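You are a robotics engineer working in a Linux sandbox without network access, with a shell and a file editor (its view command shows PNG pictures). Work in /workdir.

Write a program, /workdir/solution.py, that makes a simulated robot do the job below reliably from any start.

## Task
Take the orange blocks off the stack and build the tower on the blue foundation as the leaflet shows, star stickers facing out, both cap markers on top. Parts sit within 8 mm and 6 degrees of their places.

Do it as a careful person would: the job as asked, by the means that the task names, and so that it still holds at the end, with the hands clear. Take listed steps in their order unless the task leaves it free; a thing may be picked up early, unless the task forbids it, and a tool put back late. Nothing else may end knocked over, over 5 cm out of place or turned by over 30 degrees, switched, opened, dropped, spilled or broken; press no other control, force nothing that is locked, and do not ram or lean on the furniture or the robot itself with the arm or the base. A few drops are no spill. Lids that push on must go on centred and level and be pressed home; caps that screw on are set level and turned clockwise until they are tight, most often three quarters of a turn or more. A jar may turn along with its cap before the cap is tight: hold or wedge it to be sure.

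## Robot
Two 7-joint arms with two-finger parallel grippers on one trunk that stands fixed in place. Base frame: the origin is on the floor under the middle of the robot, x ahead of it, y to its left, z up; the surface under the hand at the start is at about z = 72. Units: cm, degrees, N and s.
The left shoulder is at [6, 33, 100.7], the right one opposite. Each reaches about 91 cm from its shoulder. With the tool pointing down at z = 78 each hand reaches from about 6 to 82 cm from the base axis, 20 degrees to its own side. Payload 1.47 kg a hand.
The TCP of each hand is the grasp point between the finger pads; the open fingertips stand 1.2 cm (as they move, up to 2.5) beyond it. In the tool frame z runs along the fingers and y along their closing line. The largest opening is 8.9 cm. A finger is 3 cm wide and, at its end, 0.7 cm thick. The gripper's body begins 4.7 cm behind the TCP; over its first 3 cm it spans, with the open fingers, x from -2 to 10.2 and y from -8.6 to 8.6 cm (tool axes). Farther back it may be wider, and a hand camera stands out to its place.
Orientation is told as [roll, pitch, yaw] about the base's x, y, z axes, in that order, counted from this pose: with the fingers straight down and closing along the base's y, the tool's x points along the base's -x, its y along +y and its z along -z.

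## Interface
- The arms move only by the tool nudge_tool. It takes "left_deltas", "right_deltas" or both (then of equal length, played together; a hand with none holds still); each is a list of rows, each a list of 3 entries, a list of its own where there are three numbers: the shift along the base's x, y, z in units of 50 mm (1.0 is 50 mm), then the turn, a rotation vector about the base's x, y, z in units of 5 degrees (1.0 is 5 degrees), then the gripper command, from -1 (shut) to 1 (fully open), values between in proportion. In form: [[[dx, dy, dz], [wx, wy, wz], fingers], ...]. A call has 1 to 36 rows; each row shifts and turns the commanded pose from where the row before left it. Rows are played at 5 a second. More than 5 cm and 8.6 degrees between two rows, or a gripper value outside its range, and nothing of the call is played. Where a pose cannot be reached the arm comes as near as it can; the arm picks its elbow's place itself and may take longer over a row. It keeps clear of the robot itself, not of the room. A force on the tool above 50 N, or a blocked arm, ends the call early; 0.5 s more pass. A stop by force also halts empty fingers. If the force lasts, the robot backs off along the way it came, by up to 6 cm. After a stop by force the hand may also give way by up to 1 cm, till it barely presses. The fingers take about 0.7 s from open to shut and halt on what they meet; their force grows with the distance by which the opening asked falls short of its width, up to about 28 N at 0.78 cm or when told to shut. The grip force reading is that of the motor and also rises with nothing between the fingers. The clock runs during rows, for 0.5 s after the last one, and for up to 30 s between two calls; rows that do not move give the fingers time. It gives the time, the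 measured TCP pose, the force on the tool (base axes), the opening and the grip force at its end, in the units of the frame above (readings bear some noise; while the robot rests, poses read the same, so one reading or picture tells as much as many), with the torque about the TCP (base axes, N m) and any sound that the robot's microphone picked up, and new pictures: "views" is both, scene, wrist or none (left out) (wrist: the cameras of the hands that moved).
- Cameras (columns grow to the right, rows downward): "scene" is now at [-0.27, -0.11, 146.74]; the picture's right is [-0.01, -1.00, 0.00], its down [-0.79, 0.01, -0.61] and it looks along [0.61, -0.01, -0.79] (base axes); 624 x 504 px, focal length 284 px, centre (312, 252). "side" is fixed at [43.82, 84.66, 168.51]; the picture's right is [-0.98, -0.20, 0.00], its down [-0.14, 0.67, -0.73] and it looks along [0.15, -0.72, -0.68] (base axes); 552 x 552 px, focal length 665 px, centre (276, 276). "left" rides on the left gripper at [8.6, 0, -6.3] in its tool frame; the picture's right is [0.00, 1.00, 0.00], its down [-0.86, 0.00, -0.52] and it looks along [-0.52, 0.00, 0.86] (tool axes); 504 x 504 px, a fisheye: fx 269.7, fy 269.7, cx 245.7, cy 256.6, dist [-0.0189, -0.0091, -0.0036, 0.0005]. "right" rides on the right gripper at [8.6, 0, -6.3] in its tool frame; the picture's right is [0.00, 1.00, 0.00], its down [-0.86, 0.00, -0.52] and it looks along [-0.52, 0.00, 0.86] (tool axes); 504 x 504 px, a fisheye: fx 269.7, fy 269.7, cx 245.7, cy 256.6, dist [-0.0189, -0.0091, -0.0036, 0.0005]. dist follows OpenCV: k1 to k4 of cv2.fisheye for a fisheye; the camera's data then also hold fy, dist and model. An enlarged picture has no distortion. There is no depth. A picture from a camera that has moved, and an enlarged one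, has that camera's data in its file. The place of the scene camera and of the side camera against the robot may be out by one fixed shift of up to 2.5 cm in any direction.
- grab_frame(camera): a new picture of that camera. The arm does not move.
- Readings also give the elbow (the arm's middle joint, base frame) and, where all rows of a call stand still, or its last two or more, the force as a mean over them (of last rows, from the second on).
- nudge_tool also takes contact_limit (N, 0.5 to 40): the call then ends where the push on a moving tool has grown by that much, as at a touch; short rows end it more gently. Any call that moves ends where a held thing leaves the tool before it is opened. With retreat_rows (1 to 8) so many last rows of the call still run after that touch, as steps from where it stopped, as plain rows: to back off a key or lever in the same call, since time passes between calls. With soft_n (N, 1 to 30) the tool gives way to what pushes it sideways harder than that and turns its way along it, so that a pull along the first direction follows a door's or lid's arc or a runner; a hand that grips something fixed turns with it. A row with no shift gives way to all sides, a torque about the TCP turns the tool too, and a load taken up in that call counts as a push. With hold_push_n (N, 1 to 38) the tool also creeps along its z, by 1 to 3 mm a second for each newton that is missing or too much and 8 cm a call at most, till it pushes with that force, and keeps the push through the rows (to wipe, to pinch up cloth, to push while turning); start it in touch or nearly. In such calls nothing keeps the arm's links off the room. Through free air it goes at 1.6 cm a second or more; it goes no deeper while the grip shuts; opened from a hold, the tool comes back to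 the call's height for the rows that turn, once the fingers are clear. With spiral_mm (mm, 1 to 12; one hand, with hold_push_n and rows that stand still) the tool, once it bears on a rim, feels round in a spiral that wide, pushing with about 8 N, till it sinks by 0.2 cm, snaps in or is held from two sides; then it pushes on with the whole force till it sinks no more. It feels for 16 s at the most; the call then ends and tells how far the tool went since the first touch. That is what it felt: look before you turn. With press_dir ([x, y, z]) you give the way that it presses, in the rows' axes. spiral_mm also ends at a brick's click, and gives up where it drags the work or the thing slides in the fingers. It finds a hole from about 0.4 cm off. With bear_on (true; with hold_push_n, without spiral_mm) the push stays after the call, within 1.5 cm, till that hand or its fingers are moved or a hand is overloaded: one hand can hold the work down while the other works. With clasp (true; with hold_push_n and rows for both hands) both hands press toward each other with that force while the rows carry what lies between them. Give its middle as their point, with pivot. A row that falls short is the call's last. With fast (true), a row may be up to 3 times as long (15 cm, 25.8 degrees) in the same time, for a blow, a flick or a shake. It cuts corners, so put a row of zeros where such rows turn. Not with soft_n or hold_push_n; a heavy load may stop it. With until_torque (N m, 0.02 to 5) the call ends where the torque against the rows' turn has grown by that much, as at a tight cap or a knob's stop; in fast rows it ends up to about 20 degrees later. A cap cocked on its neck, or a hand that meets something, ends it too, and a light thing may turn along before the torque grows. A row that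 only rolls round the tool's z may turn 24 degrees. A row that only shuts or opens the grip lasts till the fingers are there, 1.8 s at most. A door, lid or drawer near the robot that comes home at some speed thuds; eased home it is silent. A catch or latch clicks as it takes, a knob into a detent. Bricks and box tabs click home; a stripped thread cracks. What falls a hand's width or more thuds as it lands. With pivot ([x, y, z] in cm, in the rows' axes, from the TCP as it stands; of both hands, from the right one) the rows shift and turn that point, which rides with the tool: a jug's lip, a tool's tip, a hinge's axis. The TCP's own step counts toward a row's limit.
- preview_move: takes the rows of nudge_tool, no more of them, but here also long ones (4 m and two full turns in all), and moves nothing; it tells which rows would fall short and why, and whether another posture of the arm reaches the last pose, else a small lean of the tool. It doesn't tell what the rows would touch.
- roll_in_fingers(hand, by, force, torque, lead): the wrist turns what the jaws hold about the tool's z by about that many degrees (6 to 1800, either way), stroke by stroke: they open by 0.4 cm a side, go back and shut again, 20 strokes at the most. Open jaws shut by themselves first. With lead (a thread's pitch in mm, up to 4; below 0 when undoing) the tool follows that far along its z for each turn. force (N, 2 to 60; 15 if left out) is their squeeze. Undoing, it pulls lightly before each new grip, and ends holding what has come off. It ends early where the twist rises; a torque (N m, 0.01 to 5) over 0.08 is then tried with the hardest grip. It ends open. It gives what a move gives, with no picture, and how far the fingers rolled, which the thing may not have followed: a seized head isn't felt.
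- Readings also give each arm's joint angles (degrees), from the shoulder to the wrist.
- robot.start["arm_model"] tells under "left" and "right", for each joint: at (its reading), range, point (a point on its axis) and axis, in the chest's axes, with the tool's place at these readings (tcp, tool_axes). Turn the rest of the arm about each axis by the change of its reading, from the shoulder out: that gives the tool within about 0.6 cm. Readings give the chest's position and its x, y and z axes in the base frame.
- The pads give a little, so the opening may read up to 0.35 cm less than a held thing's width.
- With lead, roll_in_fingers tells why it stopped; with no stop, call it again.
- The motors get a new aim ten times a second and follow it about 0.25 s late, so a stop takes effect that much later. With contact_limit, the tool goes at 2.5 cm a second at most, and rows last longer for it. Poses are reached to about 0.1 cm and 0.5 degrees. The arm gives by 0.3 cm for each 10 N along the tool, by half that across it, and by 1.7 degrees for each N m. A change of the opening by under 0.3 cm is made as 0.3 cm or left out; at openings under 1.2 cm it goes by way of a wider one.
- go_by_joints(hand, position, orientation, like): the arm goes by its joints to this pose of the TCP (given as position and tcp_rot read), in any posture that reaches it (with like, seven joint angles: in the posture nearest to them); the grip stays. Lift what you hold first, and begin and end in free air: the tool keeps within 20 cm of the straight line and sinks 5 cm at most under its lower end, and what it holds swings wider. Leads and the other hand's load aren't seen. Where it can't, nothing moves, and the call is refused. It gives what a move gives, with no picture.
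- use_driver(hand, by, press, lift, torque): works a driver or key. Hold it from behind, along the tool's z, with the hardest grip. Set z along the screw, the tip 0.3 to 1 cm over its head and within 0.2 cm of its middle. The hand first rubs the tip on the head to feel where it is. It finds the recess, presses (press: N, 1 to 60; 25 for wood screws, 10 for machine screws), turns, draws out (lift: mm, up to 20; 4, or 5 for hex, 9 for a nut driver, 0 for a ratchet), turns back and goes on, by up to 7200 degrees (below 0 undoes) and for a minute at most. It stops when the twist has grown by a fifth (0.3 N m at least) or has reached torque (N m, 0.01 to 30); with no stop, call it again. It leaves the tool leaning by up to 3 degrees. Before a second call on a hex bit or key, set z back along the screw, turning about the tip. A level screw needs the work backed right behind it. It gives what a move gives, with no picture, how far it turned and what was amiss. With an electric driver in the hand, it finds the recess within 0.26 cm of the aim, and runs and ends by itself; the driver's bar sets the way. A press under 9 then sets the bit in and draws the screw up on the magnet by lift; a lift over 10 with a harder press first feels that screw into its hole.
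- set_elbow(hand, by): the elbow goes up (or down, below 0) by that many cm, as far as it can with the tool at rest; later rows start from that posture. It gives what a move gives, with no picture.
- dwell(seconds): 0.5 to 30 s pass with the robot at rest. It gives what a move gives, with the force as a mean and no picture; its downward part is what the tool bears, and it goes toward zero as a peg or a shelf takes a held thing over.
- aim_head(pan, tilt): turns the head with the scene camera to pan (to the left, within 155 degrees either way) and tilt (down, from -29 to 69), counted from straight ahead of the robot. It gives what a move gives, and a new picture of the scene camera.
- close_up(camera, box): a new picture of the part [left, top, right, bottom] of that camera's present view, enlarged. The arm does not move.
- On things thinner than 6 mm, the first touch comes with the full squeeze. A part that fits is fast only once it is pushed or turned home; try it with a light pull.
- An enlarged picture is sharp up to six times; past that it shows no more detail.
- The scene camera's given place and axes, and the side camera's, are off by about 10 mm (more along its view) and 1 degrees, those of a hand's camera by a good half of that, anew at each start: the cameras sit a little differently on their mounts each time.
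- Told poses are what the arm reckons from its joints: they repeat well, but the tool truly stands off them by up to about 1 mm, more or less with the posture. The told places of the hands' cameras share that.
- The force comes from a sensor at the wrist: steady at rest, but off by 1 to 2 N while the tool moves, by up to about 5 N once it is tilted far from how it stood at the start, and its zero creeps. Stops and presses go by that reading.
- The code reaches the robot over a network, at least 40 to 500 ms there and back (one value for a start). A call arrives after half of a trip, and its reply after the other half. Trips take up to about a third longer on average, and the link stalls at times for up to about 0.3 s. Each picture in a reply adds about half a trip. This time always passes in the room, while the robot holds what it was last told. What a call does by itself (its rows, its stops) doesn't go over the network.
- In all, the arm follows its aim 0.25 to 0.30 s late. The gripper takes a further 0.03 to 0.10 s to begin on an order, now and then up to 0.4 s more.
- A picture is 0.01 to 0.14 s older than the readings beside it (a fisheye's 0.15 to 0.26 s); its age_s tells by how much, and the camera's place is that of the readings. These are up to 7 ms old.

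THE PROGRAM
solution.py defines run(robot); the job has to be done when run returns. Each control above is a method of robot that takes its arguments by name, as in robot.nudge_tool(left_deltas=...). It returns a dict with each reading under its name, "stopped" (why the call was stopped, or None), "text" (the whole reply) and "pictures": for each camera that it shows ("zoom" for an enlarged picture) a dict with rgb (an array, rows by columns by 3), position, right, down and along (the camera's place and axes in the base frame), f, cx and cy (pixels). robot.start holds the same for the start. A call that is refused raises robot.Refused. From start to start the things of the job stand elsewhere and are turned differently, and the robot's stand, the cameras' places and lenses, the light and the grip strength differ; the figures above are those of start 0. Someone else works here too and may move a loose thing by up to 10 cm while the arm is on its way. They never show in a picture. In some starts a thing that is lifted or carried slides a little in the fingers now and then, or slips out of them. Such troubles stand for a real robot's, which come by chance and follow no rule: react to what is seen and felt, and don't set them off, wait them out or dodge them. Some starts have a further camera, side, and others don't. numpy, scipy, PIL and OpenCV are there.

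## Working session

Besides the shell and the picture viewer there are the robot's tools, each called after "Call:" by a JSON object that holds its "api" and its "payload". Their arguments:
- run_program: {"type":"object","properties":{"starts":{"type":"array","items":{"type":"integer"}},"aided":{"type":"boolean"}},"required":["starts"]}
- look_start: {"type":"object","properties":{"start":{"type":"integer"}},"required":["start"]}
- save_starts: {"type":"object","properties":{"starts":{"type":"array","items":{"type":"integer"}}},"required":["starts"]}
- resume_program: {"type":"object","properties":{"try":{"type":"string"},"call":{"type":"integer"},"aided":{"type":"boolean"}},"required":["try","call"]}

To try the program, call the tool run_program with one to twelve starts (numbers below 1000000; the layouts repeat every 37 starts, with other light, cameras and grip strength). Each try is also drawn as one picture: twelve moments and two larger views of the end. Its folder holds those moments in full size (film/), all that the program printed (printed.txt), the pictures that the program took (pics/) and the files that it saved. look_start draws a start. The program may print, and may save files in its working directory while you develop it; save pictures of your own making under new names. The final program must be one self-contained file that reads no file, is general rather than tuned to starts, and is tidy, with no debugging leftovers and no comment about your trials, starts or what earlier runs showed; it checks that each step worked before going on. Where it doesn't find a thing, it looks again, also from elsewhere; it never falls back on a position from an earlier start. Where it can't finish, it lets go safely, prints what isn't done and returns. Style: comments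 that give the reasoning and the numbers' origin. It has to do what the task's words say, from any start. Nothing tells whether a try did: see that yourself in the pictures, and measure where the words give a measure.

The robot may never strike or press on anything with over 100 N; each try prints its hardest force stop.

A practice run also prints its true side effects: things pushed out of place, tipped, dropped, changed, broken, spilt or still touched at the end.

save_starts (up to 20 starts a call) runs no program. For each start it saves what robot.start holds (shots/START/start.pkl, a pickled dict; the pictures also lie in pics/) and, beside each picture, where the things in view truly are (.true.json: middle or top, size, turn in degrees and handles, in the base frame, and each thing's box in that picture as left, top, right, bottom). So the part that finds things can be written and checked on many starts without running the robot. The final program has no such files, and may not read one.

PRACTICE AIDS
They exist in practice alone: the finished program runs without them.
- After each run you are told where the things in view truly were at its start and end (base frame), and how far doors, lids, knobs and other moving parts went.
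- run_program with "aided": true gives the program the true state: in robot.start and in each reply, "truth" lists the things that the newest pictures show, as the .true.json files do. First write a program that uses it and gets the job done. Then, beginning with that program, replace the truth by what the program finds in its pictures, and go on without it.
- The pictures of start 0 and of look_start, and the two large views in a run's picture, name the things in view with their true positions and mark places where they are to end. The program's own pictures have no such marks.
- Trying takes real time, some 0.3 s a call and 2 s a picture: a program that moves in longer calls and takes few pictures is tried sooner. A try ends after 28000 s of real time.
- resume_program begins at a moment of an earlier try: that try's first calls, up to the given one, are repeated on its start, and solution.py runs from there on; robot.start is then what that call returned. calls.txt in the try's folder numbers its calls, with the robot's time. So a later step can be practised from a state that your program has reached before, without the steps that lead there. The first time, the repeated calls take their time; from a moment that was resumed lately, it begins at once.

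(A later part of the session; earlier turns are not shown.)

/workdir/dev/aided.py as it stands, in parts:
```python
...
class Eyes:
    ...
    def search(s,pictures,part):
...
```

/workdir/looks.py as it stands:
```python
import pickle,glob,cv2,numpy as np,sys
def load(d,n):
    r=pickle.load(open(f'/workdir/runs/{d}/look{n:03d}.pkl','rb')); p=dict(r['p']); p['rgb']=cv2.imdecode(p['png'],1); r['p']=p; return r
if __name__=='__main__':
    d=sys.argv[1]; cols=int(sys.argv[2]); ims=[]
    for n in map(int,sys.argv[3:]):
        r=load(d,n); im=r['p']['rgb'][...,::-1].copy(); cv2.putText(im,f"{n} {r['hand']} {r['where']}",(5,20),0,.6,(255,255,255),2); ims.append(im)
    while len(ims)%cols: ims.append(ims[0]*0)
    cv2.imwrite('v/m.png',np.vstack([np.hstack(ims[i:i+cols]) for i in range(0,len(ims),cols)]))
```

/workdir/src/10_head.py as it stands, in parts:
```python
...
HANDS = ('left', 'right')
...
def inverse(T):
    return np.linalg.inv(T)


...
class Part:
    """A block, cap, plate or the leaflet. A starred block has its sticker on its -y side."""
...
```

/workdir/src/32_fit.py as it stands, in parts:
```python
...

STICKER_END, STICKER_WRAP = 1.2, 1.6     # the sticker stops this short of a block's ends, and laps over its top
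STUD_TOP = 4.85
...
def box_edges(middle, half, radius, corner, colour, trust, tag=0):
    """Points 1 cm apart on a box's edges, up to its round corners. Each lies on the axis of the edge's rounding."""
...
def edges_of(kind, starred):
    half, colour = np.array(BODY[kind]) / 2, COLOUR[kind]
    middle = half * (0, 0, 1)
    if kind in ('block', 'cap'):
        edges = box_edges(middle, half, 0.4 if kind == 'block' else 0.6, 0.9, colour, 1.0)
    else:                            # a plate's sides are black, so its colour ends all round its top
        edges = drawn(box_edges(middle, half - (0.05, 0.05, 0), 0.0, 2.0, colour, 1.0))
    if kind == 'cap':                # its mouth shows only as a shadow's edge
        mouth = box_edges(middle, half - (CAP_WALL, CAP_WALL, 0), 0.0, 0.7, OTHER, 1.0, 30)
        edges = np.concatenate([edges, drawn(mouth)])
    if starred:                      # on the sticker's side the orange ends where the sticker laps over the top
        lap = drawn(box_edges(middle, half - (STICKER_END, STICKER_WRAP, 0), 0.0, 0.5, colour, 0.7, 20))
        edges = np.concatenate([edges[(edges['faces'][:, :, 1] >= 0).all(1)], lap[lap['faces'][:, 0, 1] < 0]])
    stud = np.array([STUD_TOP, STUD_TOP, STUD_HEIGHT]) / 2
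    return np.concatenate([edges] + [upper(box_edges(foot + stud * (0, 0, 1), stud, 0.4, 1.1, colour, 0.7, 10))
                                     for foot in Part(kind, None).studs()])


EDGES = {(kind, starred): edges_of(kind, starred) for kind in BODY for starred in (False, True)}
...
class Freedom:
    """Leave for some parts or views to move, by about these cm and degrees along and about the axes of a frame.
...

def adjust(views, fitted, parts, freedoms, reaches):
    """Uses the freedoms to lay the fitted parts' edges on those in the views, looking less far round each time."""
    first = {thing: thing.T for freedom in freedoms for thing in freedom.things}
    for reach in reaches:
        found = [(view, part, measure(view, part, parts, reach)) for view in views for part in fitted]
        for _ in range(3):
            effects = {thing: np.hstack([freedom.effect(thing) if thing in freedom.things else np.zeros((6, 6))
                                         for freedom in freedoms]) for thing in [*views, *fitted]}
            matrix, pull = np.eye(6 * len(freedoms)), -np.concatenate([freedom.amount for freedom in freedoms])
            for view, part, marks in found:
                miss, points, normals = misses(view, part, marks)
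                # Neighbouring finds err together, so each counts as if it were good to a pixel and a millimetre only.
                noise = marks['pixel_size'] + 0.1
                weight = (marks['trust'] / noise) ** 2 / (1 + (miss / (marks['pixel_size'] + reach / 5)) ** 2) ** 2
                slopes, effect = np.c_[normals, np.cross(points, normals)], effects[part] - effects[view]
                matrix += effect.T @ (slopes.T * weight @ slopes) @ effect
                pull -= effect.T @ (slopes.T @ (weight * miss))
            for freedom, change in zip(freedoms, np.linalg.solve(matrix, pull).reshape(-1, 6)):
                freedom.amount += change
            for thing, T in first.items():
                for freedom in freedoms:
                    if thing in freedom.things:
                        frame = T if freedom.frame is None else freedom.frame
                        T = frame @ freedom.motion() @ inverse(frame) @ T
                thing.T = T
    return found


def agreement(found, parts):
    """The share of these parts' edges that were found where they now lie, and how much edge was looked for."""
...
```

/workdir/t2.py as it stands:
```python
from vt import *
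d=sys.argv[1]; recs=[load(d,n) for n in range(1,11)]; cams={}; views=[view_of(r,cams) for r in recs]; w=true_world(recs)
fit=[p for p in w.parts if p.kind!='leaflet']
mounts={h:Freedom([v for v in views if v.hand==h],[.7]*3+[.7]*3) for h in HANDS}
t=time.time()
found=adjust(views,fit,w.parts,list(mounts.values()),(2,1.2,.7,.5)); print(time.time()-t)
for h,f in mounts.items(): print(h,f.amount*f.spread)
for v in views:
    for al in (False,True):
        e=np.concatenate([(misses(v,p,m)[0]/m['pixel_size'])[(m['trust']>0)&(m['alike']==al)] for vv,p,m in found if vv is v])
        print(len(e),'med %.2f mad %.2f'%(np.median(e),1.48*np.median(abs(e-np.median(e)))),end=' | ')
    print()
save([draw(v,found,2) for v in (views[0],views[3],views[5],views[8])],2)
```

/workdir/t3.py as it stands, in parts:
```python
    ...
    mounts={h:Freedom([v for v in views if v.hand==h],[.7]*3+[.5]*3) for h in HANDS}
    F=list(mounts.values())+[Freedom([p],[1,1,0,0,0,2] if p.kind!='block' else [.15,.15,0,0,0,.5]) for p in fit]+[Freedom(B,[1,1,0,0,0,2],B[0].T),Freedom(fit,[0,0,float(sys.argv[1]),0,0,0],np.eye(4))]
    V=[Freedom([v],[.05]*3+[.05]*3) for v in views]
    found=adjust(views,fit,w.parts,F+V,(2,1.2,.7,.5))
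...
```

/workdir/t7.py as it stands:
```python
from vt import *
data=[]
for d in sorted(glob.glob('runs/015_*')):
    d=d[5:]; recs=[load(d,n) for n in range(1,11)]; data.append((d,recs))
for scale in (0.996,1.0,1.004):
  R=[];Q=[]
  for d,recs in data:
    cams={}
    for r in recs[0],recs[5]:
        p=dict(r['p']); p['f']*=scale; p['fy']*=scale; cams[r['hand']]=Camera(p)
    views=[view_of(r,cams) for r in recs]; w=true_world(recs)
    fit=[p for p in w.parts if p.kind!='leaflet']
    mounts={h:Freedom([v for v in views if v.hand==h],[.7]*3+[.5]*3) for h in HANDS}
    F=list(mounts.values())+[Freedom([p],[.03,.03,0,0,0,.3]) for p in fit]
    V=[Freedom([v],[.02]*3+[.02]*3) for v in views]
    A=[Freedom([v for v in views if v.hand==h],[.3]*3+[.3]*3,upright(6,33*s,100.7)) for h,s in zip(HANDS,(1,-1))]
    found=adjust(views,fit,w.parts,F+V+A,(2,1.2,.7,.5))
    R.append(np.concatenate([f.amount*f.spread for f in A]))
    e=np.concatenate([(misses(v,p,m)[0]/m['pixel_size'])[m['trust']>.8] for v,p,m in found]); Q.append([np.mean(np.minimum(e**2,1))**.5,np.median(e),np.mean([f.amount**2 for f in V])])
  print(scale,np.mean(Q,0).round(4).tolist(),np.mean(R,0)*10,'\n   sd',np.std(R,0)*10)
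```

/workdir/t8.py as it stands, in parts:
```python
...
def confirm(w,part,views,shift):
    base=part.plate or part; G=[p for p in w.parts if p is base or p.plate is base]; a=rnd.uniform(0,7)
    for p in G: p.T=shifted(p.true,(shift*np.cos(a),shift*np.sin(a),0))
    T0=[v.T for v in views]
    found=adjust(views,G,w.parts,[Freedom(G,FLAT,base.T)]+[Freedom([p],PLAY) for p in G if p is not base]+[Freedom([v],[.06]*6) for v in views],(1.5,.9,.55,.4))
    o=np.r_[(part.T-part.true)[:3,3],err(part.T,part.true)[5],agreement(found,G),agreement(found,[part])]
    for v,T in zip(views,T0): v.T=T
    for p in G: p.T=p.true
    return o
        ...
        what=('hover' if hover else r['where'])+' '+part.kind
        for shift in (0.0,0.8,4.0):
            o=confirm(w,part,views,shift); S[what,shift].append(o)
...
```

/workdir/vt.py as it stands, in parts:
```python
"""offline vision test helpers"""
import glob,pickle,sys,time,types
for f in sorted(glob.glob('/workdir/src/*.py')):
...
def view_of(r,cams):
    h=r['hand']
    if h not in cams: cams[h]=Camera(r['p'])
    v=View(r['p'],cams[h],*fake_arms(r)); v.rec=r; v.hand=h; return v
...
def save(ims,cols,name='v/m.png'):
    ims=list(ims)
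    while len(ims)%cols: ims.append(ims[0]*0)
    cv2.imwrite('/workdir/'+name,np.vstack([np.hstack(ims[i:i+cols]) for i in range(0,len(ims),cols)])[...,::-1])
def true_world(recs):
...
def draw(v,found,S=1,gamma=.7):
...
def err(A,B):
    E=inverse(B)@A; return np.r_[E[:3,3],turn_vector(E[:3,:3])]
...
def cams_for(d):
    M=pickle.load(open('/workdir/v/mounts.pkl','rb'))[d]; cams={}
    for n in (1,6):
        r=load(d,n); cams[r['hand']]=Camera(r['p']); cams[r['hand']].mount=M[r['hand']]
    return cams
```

View /workdir/v/m.png

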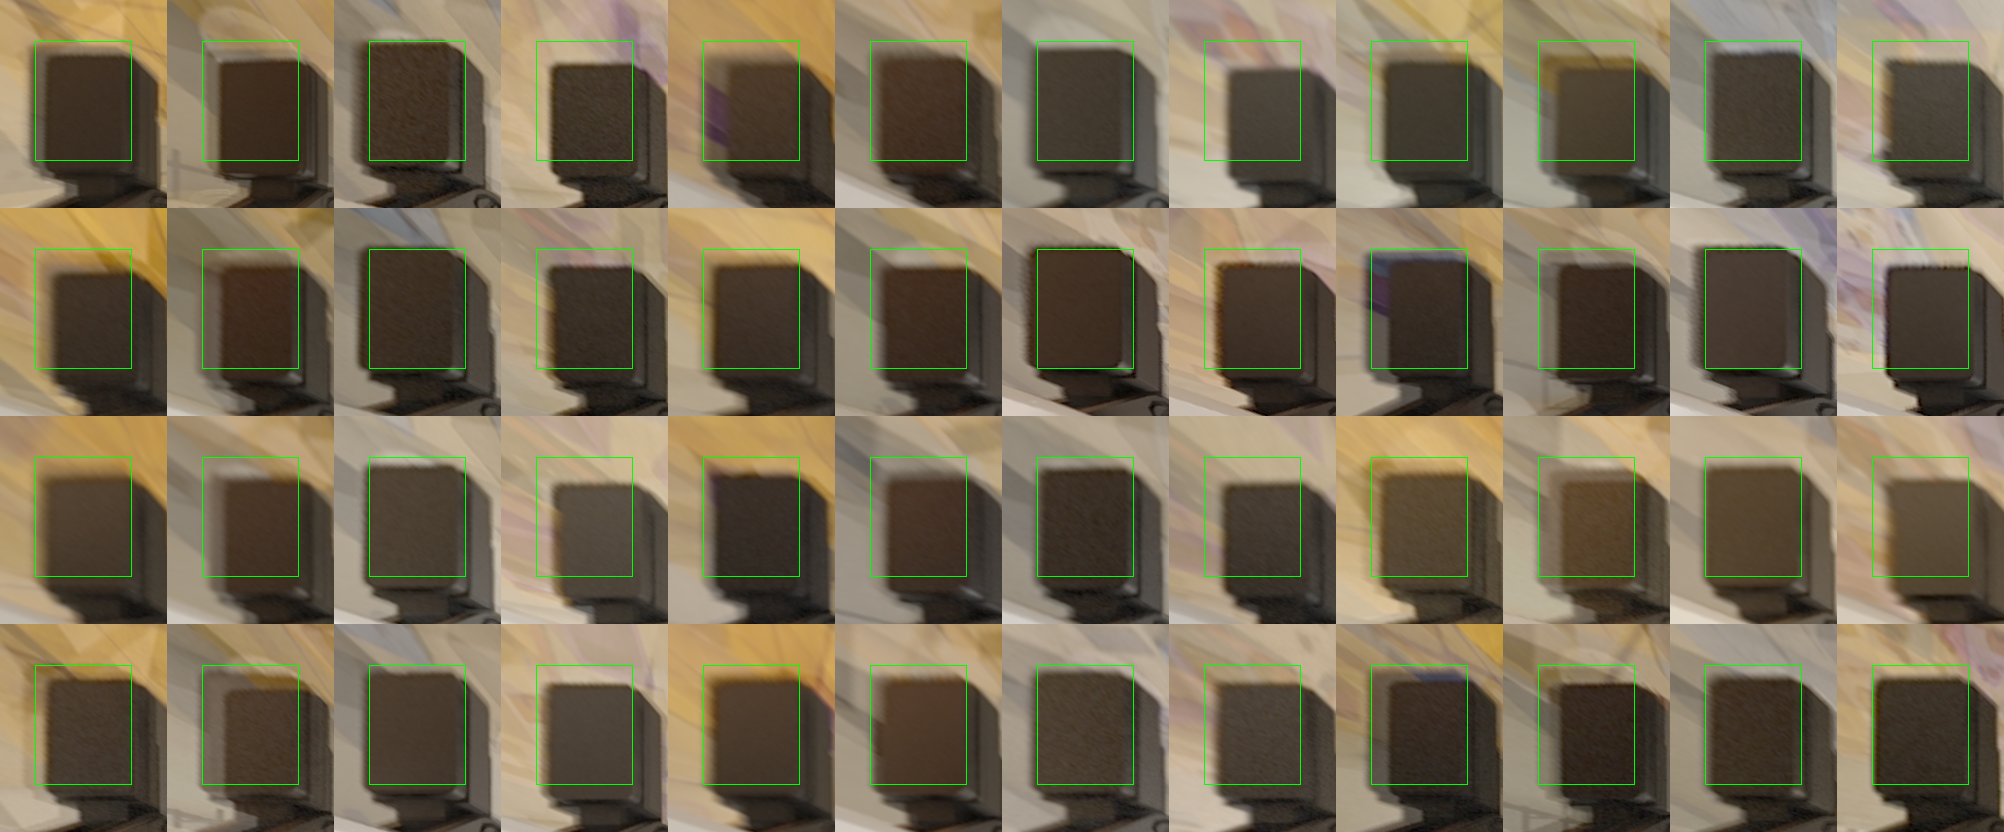

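```bash
cd /workdir && python3 - <<'E'
s=open('/workdir/src/32_fit.py').read()
s=s.replace("def adjust(views, fitted, parts, freedoms, reaches):","def adjust(pairs, parts, freedoms, reaches):")
s=s.replace("for view in views for part in fitted]","for view, part in pairs]").replace("for thing in [*views, *fitted]}","for thing in {*itertools.chain(*pairs)}}")
open('/workdir/src/32_fit.py','w').write(s)
E
sed -i 's/adjust(views,G,/adjust(list(itertools.product(views,G)),/; s/adjust(views,fit,/adjust(list(itertools.product(views,fit)),/' t8.py t3.py t2.py t7.py
cat > t10.py <<'E'
from vt import *
import copy
def pads(half_gap,x0,x1,tip):
    out=[]
    for side in (-1,1):
        e=box_edges(np.array([(x0+x1)/2,side*(half_gap+.35),tip-1.7]),np.array([(x1-x0)/2,.35,1.7]),.1,.35,DARK,1.5,40+5*(side>0))
        out.append(e[(e['faces'][:,:,1].sum(1)==-side)&(e['faces'][:,1,2]>=0)&(e['faces'][:,0,0]<=0)])
    e=np.concatenate(out); return np.concatenate([e]*3)
def own(views):
    v=copy.copy(views[0]); v.T=inverse(v.rec['T'])@v.T; v.smooth=np.median([u.smooth for u in views],0); v.rgb=v.smooth
    v.classes=np.uint8(np.where(v.smooth.max(2)<50,DARK,OTHER)); return v
R=[]; ims=[]; M={}
G=[float(a) for a in sys.argv[1:5]]
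for d in sorted(glob.glob('runs/015_*')):
    d=d[5:]; recs=[load(d,n) for n in range(1,11)]; cams={}; views=[view_of(r,cams) for r in recs]; w=true_world(recs)
    fit=[p for p in w.parts if p.kind!='leaflet']; B=[p for p in fit if p.kind=='block']
    O={h:own([v for v in views if v.hand==h]) for h in HANDS}
    mounts={h:Freedom([v for v in views if v.hand==h]+[O[h]],[.7]*3+[.5]*3) for h in HANDS}; told={h:O[h].T for h in HANDS}
    rest=lambda:[Freedom([p],[1,1,0,0,0,2] if p.kind!='block' else [.15,.15,0,0,0,.5]) for p in fit]+[Freedom(B,[1,1,0,0,0,2],B[0].T)]+[Freedom([v],[.05]*3+[.05]*3) for v in views]
    pairs=list(itertools.product(views,fit))
    adjust(pairs,w.parts,list(mounts.values())+rest(),(2,1.2,.7))
    EDGES['pads',False]=pads(G[0]+recs[0]['gap']/2,*G[1:]); P=Part('pads',np.eye(4))
    for h in HANDS:
        v=copy.copy(O[h]); f=Freedom([v],[.5]*3+[0]*3,np.eye(4)); fo=adjust([(v,P)],[],[f],(.5,.3,.2)); R.append(np.r_[f.amount[:3]*.5,agreement(fo,[P])[0]]); ims.append(draw(v,fo,1,.5)[270:470])
    first={h:inverse(told[h])@O[h].T for h in HANDS}
    mounts={h:Freedom(f.things,[.7]*3+[.5]*3) for h,f in mounts.items()}
    adjust(pairs+[(O[h],P) for h in HANDS],w.parts,list(mounts.values())+rest(),(.5,.4,.4))
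    M[d]={h:inverse(told[h])@O[h].T for h in HANDS}
    E=lambda k:np.array([(p.T-p.true)[:2,3] for p in fit if p.kind==k]).mean(0)
    print(d,R[-2],R[-1],E('foundation'),E('block'),E('cap'))
R=np.array(R); print(R[::2].mean(0),R[1::2].mean(0),R.std(0)); save(ims,4); pickle.dump(M,open('v/mounts2.pkl','wb'))
print(np.mean([err(m[h],np.eye(4)) for m in M.values() for h in HANDS],0))
E
python3 t10.py 0.0 -1.25 1.25 0.7
```

```text
015_start37 [ 0.26 -0.2  -0.19  1.  ] [ 0.43 -0.21 -0.24  0.9 ] [-0.11  0.07] [-0.06  0.23] [ 0.1  -0.04]
015_start38 [ 0.29 -0.04 -0.16  0.95] [ 0.22 -0.23 -0.08  0.93] [-0.04  0.13] [-0.22  0.27] [ 0.1  -0.11]
015_start41 [ 0.1   0.07 -0.11  0.95] [ 0.18 -0.04 -0.14  0.95] [-0.16 -0.08] [0.07 0.14] [-0.12 -0.22]
015_start42 [ 0.26  0.15 -0.14  0.85] [ 0.38 -0.12 -0.34  0.8 ] [-0.11 -0.  ] [0.06 0.29] [0.01 0.  ]
015_start49 [ 0.12  0.01 -0.17  0.95] [ 0.33 -0.13 -0.45  0.95] [-0.14  0.11] [0.04 0.25] [0.07 0.08]
015_start50 [ 0.23 -0.19 -0.26  1.  ] [ 0.36 -0.18 -0.35  1.  ] [-0.13 -0.15] [-0.11  0.09] [-0.01 -0.14]
015_start51 [ 0.2  -0.02 -0.02  0.95] [ 0.27 -0.13 -0.09  1.  ] [-0.15 -0.08] [-0.06  0.25] [-0.15 -0.17]
015_start52 [ 0.23 -0.06 -0.02  0.9 ] [ 0.21 -0.12 -0.02  0.95] [-0.07 -0.03] [-0.04  0.24] [ 0.   -0.21]
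015_start55 [ 0.19  0.06 -0.16  1.  ] [ 0.22 -0.07 -0.12  0.95] [-0.07 -0.12] [-0.04  0.17] [-0.13 -0.26]
015_start62 [ 0.24  0.05 -0.25  0.9 ] [ 0.4  -0.09 -0.18  0.85] [-0.07 -0.2 ] [0.02 0.07] [-0.09 -0.2 ]
015_start68 [ 0.18  0.04 -0.28  1.  ] [ 0.29 -0.11 -0.23  1.  ] [-0.17  0.01] [-0.08  0.16] [-0.15 -0.12]
015_start71 [ 0.18 -0.16 -0.26  1.  ] [ 0.42 -0.04 -0.24  1.  ] [-0.04 -0.11] [-0.06  0.08] [ 0.13 -0.13]
[ 0.21 -0.03 -0.17  0.95] [ 0.31 -0.12 -0.21  0.94] [0.09 0.1  0.11 0.06]
[ 0.01  0.09 -0.34 -0.05  0.    0.06]
```

View /workdir/v/m.png

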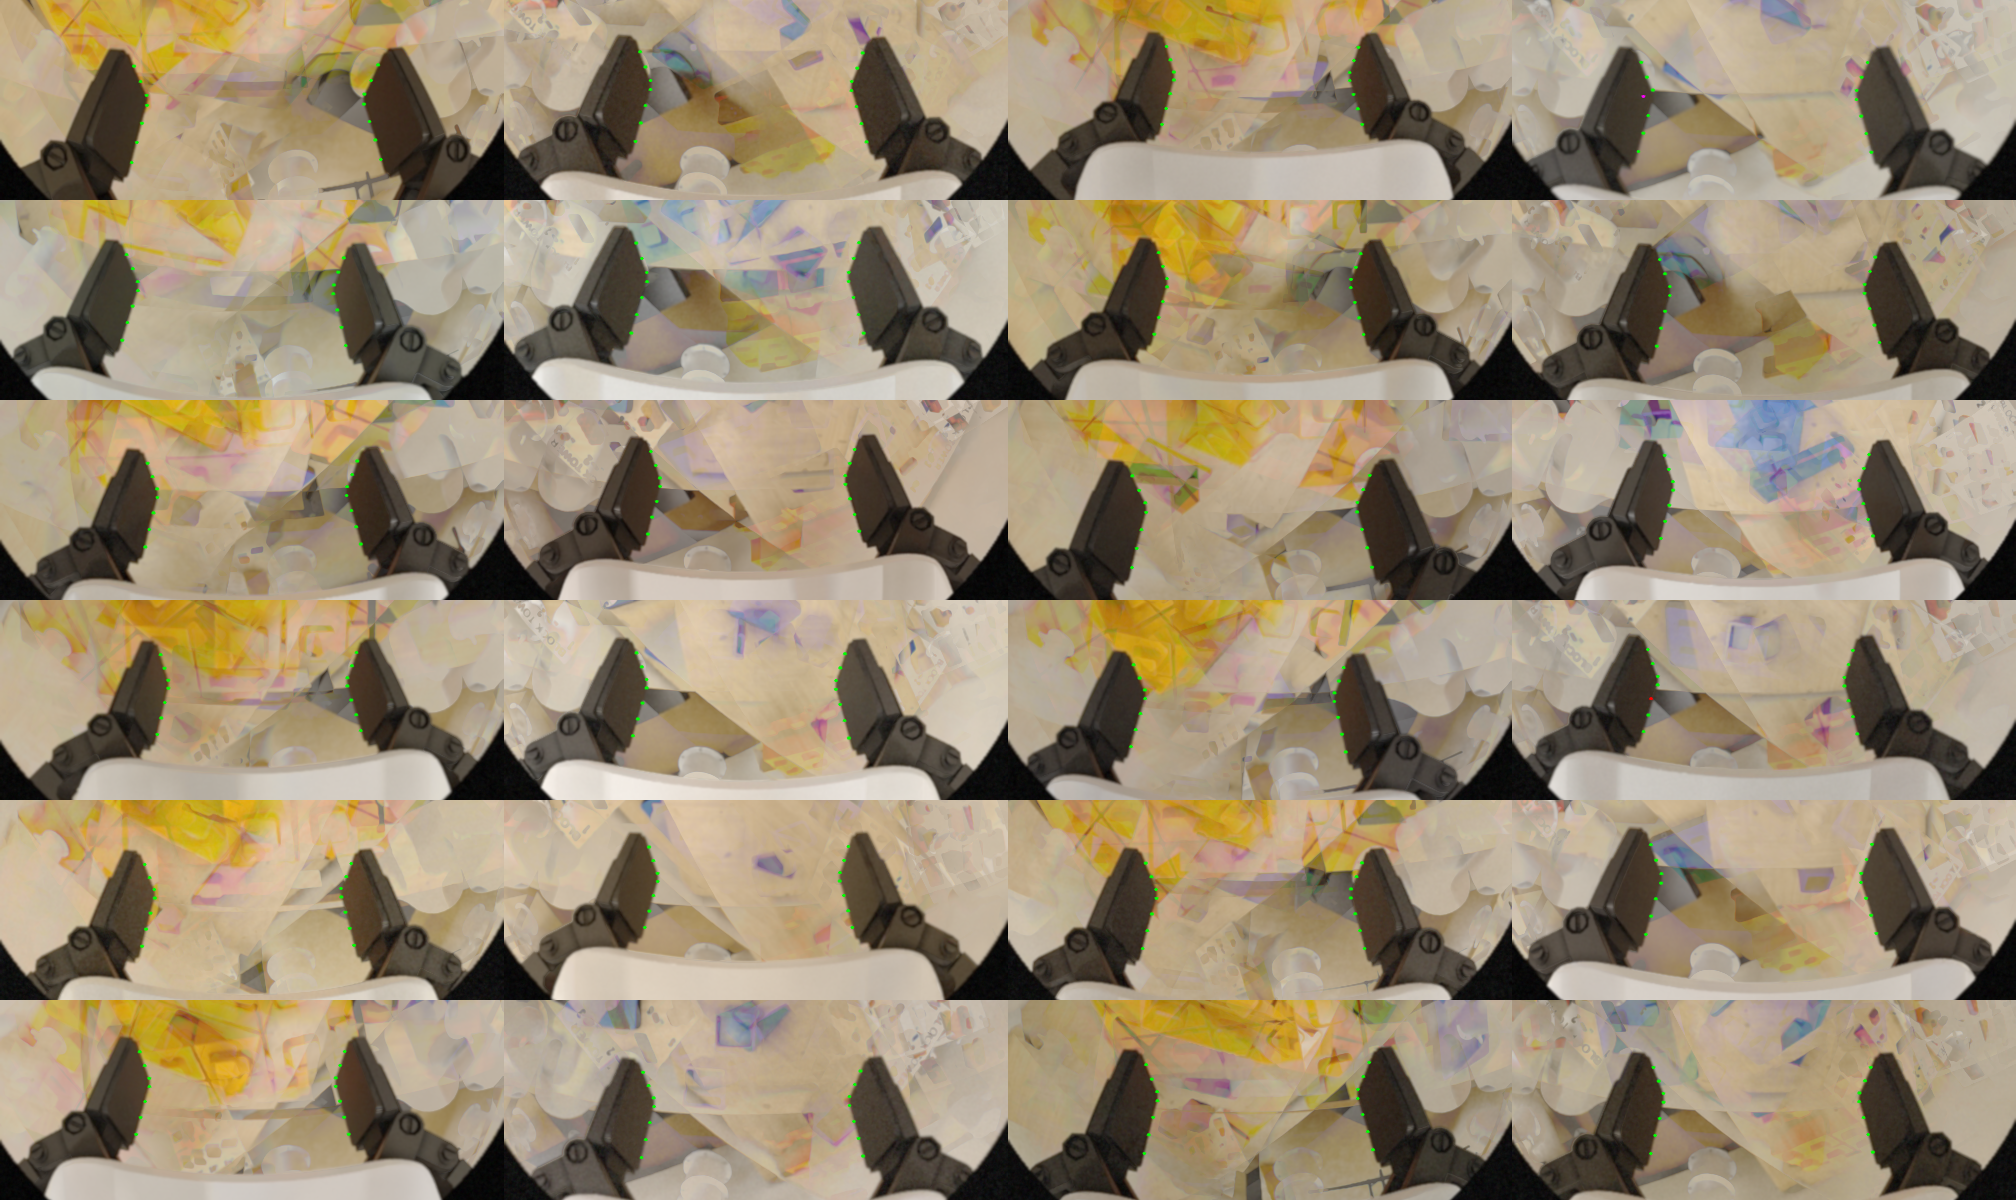

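```bash
cd /workdir && sed -e 's/\[1,1,0,0,0,2\] if p.kind!=.block. else \[.15,.15,0,0,0,.5\]/[.02,.02,0,0,0,.3]/; s/Freedom(B,\[1,1,0,0,0,2\],B\[0\].T),//; s/^MM=.*; print/print/' -e "s/V=\[Freedom(\[v\],\[.05\]\*3+\[.05\]\*3) for v in views\]/V=[Freedom([v],[.05]*3+[.05]*3) for v in views]+[Freedom([v for v in views if v.hand==h],[.15]*3+[.15]*3,upright(6,33*s,100.7)) for h,s in zip(HANDS,(1,-1))]/" t3.py > t3b.py && python3 t3b.py 0 | tail -25
```

```text
[0.2  0.06 0.08] mm
('block', 0, False, False) 282 med -0.027 mad 0.130
('block', 0, False, True) 3640 med -0.002 mad 0.061
('block', 0, True, False) 5235 med 0.022 mad 0.159
('block', 1, False, True) 1859 med -0.007 mad 0.066
('block', 2, False, False) 244 med 0.017 mad 0.117
('block', 2, False, True) 2621 med 0.024 mad 0.089
('block', 2, True, False) 1762 med 0.045 mad 0.315
('block', 10, False, True) 1150 med -0.009 mad 0.101
('block', 10, True, False) 4191 med 0.013 mad 0.188
('block*', 0, False, True) 1199 med -0.013 mad 0.078
('block*', 0, True, False) 2776 med 0.074 mad 0.175
('block*', 1, False, True) 422 med 0.008 mad 0.093
('block*', 10, True, False) 3109 med -0.054 mad 0.204
('block*', 20, False, False) 272 med 0.151 mad 0.102
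('block*', 20, False, True) 3109 med 0.129 mad 0.075
('cap', 0, False, True) 2892 med -0.022 mad 0.097
('cap', 1, False, False) 658 med -0.029 mad 0.102
('cap', 1, False, True) 2034 med 0.048 mad 0.153
('cap', 2, False, False) 544 med 0.047 mad 0.078
('cap', 2, False, True) 2706 med 0.080 mad 0.092
('cap', 30, True, False) 4921 med -0.027 mad 0.237
('foundation', 0, False, False) 420 med 0.013 mad 0.093
('foundation', 0, False, True) 13600 med 0.027 mad 0.068
('foundation', 10, True, False) 7367 med 0.105 mad 0.274
```

```bash
cd /workdir && sed -i 's/STICKER_END, STICKER_WRAP = 1.2, 1.6 /STICKER_END, STICKER_WRAP = 1.2, 1.75/; s/half - (0.05, 0.05, 0)/half - (0.08, 0.08, 0)/' src/32_fit.py && python3 t3.py 0 | grep mm; python3 t10.py 0.0 -1.5 1.5 0.9; sed -i "s/pickle.load(open('\/workdir\/v\/mounts.pkl','rb'))\[d\]/pickle.load(open('\/workdir\/v\/'+os.environ.get('MOUNTS','mounts')+'.pkl','rb'))[d]/; s/^import glob,/import os,glob,/" vt.py; sed -i 's/for shift in (0.0,0.8,4.0)/for shift in (0.0,)/' t8.py; (python3 t8.py 37 38 41 42 49 52 55 62 > v/a.txt &  MOUNTS=mounts2 python3 t8.py 37 38 41 42 49 52 55 62 > v/b.txt; wait); cat v/a.txt v/b.txt | cut -c1-150
```

```text
[1.25 1.1  1.03] mm
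015_start37 [ 0.03 -0.21 -0.03  1.  ] [ 0.2  -0.21 -0.08  0.91] [-0.13  0.11] [-0.1   0.16] [0.1 0. ]
015_start38 [ 0.05 -0.05 -0.02  0.96] [-0.01 -0.23  0.08  0.94] [-0.09  0.15] [-0.22  0.16] [0.07 0.01]
015_start41 [-0.14  0.06  0.06  0.96] [-0.03 -0.04  0.02  0.96] [-0.17 -0.03] [0.02 0.05] [-0.14 -0.09]
015_start42 [0.04 0.14 0.04 0.87] [ 0.16 -0.14 -0.17  0.82] [-0.13  0.03] [0.03 0.21] [0.01 0.02]
015_start49 [-0.11 -0.01 -0.02  0.96] [ 0.11 -0.14 -0.32  0.96] [-0.16  0.14] [0.   0.17] [0.05 0.13]
015_start50 [ 0.   -0.22 -0.09  1.  ] [ 0.15 -0.17 -0.2   1.  ] [-0.14 -0.11] [-0.1   0.06] [-0.03 -0.12]
015_start51 [-0.03 -0.04  0.13  0.96] [ 0.04 -0.13  0.08  1.  ] [-0.19 -0.05] [-0.07  0.14] [-0.17 -0.06]
015_start52 [ 0.01 -0.07  0.13  0.91] [-0.03 -0.11  0.11  0.94] [-0.12 -0.01] [-0.06  0.1 ] [-0.02 -0.1 ]
015_start55 [-0.05  0.05 -0.01  1.  ] [-0.01 -0.08  0.02  0.96] [-0.14 -0.1 ] [-0.06  0.05] [-0.13 -0.15]
015_start62 [-0.    0.04 -0.09  0.91] [ 0.16 -0.09 -0.04  0.87] [-0.08 -0.19] [-0.01  0.  ] [-0.11 -0.16]
015_start68 [-0.05  0.02 -0.12  1.  ] [ 0.08 -0.09 -0.07  1.  ] [-0.2   0.03] [-0.09  0.05] [-0.11 -0.03]
015_start71 [-0.04 -0.18 -0.09  1.  ] [ 0.19 -0.04 -0.08  1.  ] [-0.05 -0.09] [-0.07  0.  ] [ 0.1  -0.05]
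[-0.02 -0.04 -0.01  0.96] [ 0.08 -0.12 -0.05  0.95] [0.09 0.1  0.11 0.05]
[-0.02  0.14 -0.19 -0.    0.02  0.07]
015_start41 51 take cap 0.0 [-0.15 -0.14  0.   -0.74  0.35 52.2   0.35 52.2 ]
015_start42 12 hover foundation 0.0 [ -0.34   0.33   0.     0.44   0.82 105.29   0.82 105.29]
015_start49 12 hover foundation 0.0 [ -0.41  -0.11   0.    -0.16   0.88 107.5    0.88 107.5 ]
015_start55 28 hover foundation 0.0 [ -0.26  -0.33   0.    -0.05   0.84 239.83   0.75  62.  ]
015_start62 14 put block 0.0 [-0.25 -0.34 -0.01 -0.12  0.96 63.88  1.   55.2 ]
('hover foundation', 0.0) 97 err mean [-0.11 -0.05  0.    0.04] sd [0.09 0.13 0.   0.25] group [0.49 0.63 0.87 0.92] part [0.25 0.31 0.88 0.96] n [47.
('hover stack', 0.0) 3 err mean [ 0.08  0.    0.   -0.  ] sd [0.13 0.09 0.   0.27] group [0.8  0.8  0.85 0.86] part [0.8  0.8  0.87 0.89] n [152.4  15
('put block', 0.0) 84 err mean [-0.03 -0.01  0.01 -0.01] sd [0.13 0.15 0.01 0.26] group [0.6  0.8  0.96 0.98] part [0.59 0.78 0.99 1.  ] n [17.29 27.6
('put cap', 0.0) 16 err mean [-0.05 -0.15  0.01  0.  ] sd [0.09 0.11 0.   0.21] group [0.49 0.57 0.81 0.82] part [0.57 0.61 0.96 0.98] n [32.9  33.35]
('take block', 0.0) 84 err mean [ 0.06  0.03  0.01 -0.01] sd [0.13 0.14 0.01 0.3 ] group [0.79 0.82 0.96 0.98] part [0.78 0.86 0.98 1.  ] n [19.85 26.
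('take cap', 0.0) 17 err mean [-0.11 -0.07  0.    0.12] sd [0.11 0.11 0.   0.88] group [0.35 0.49 0.88 0.95] part [0.35 0.49 0.88 0.95] n [32.9 33.9]
015_start41 51 take cap 0.0 [-0.17 -0.14  0.   -0.82  0.35 52.2   0.35 52.2 ]
015_start42 12 hover foundation 0.0 [ -0.33   0.34   0.     0.48   0.82 105.29   0.82 105.29]
015_start42 23 take block 0.0 [  0.18   0.39   0.01  -0.19   0.92 214.83   0.86  36.9 ]
015_start49 12 hover foundation 0.0 [ -0.49  -0.09   0.    -0.2    0.93 107.29   0.93 107.29]
015_start62 23 take block 0.0 [  0.4    0.08   0.03  -0.23   0.91 178.78   0.86  41.4 ]
('hover foundation', 0.0) 97 err mean [-0.11 -0.03  0.    0.06] sd [0.09 0.13 0.   0.25] group [0.49 0.64 0.87 0.93] part [0.23 0.31 0.87 0.96] n [47.
('hover stack', 0.0) 3 err mean [ 0.06  0.01  0.   -0.  ] sd [0.14 0.09 0.   0.26] group [0.79 0.8  0.85 0.86] part [0.79 0.8  0.88 0.9 ] n [152.4  15
('put block', 0.0) 84 err mean [-0.04  0.    0.01  0.  ] sd [0.12 0.14 0.01 0.24] group [0.62 0.81 0.97 0.98] part [0.59 0.79 0.99 1.  ] n [22.78 27.6
('put cap', 0.0) 16 err mean [-0.03 -0.05  0.01 -0.02] sd [0.06 0.13 0.   0.19] group [0.5  0.56 0.83 0.87] part [0.53 0.6  0.97 1.  ] n [32.9  33.35]
('take block', 0.0) 84 err mean [0.04 0.03 0.01 0.01] sd [0.15 0.14 0.01 0.28] group [0.76 0.82 0.96 0.98] part [0.72 0.86 0.98 1.  ] n [18.85 26.93]
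('take cap', 0.0) 17 err mean [-0.05 -0.03  0.    0.12] sd [0.12 0.1  0.   0.9 ] group [0.35 0.52 0.87 0.94] part [0.35 0.52 0.87 0.94] n [32.6 33.5]
```

```bash
cd /workdir
python3 - <<'E'
import json,glob,collections,re
C=collections.Counter()
for f in glob.glob('/workdir/runs/01[35]_*/log.jsonl'):
    L=[json.loads(l) for l in open(f)]
    for i,r in enumerate(L):
        s=r['reply'].get('stopped')
        if s:
            C[re.sub(r'[-\d.]+','#',s)]+=1
            if 'left the' in s or 'lost' in s:
                h=[k for k in r['args'] if 'deltas' in k][0].split('_')[0]
                print(f[14:26],r['n'],s,r['reply']['extra'],'gap',r['reply'][h+'_finger_gap'],len(r['args'][h+'_deltas']),'rows; t',[L[j]['reply'].get('t') for j in range(i-3,i+1)])
for k,v in C.most_common(): print(v,k)
E
```

```text
015_start51/ 193 stopped in row 5 (left hand): the held thing left the tool; the commanded pose is now the measured one ["left joints allow a turn about the tool's z of: [310.0, -40.0]", 'stopped in row 5 (left hand): the held thing left the tool; the commanded pose is now the measured one'] gap 0.59 5 rows; t [None, 433.3, 434.8, 436.4]
015_start71/ 163 stopped in row 5 (right hand): the held thing left the tool; the commanded pose is now the measured one ["right joints allow a turn about the tool's z of: [60.0, -320.0]", 'stopped in row 5 (right hand): the held thing left the tool; the commanded pose is now the measured one'] gap 1.81 5 rows; t [None, 347.3, 348.8, 350.5]
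015_start68/ 165 stopped in row 7 (right hand): the held thing left the tool; the commanded pose is now the measured one ["right joints allow a turn about the tool's z of: [230.0, -140.0]", 'stopped in row 7 (right hand): the held thing left the tool; the commanded pose is now the measured one'] gap 0.0 24 rows; t [406.7, 408.6, 410.4, 412.6]
015_start50/ 77 stopped in row 5 (left hand): the held thing left the tool; the commanded pose is now the measured one ["left joints allow a turn about the tool's z of: [270.0, -80.0]", 'stopped in row 5 (left hand): the held thing left the tool; the commanded pose is now the measured one'] gap 0.0 5 rows; t [None, 151.3, 152.7, 154.5]
013_start1/l 166 stopped in row 5 (right hand): the held thing left the tool; the commanded pose is now the measured one ["right joints allow a turn about the tool's z of: [250.0, -120.0]", 'stopped in row 5 (right hand): the held thing left the tool; the commanded pose is now the measured one'] gap 0.0 26 rows; t [416.4, 417.9, 419.9, 421.3]
013_start13/ 58 stopped in row 5 (left hand): the held thing left the tool; the commanded pose is now the measured one ["left joints allow a turn about the tool's z of: [80.0, -280.0]", 'stopped in row 5 (left hand): the held thing left the tool; the commanded pose is now the measured one'] gap 0.0 30 rows; t [147.9, 149.5, 151.7, 153.7]
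139 stopped in row # (left hand): the force on the tool changed by as much as was asked; the commanded pose now lies on the row's line, as far along as the tool got
94 stopped in row # (right hand): the force on the tool changed by as much as was asked; the commanded pose now lies on the row's line, as far along as the tool got
3 stopped in row # (left hand): the held thing left the tool; the commanded pose is now the measured one
3 stopped in row # (right hand): the held thing left the tool; the commanded pose is now the measured one
1 stopped in row # (right hand): the arm was blocked (forearm on something outside); the commanded pose is now the measured one
1 stopped in row # (left hand): the arm was blocked (forearm on something outside); the commanded pose is now the measured one
```

```bash
cd /workdir && ls src dev && wc -l src/*.py dev/*.py && cat build.sh
```

```text
dev:
aided.py
log.py

src:
10_head.py
20_motion.py
22_joints.py
25_arm.py
30_view.py
32_fit.py
34_search.py
40_plan.py
50_job.py
  205 src/10_head.py
  196 src/20_motion.py
   83 src/22_joints.py
   93 src/25_arm.py
  110 src/30_view.py
  184 src/32_fit.py
   88 src/34_search.py
  278 src/40_plan.py
  187 src/50_job.py
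   74 dev/aided.py
   23 dev/log.py
 1521 total
#!/bin/bash
# build.sh [aided|dev]: concatenates src/*.py into solution.py
cd /workdir
case "$1" in
  aided) cat src/10_head.py src/20_motion.py src/22_joints.py src/25_arm.py dev/aided.py src/40_plan.py src/50_job.py dev/log.py > solution.py;;
  dev) cat src/*.py dev/hooks.py > solution.py;;
  *) cat src/*.py > solution.py;;
esac
python3 -c "import ast;ast.parse(open('solution.py').read())"
```

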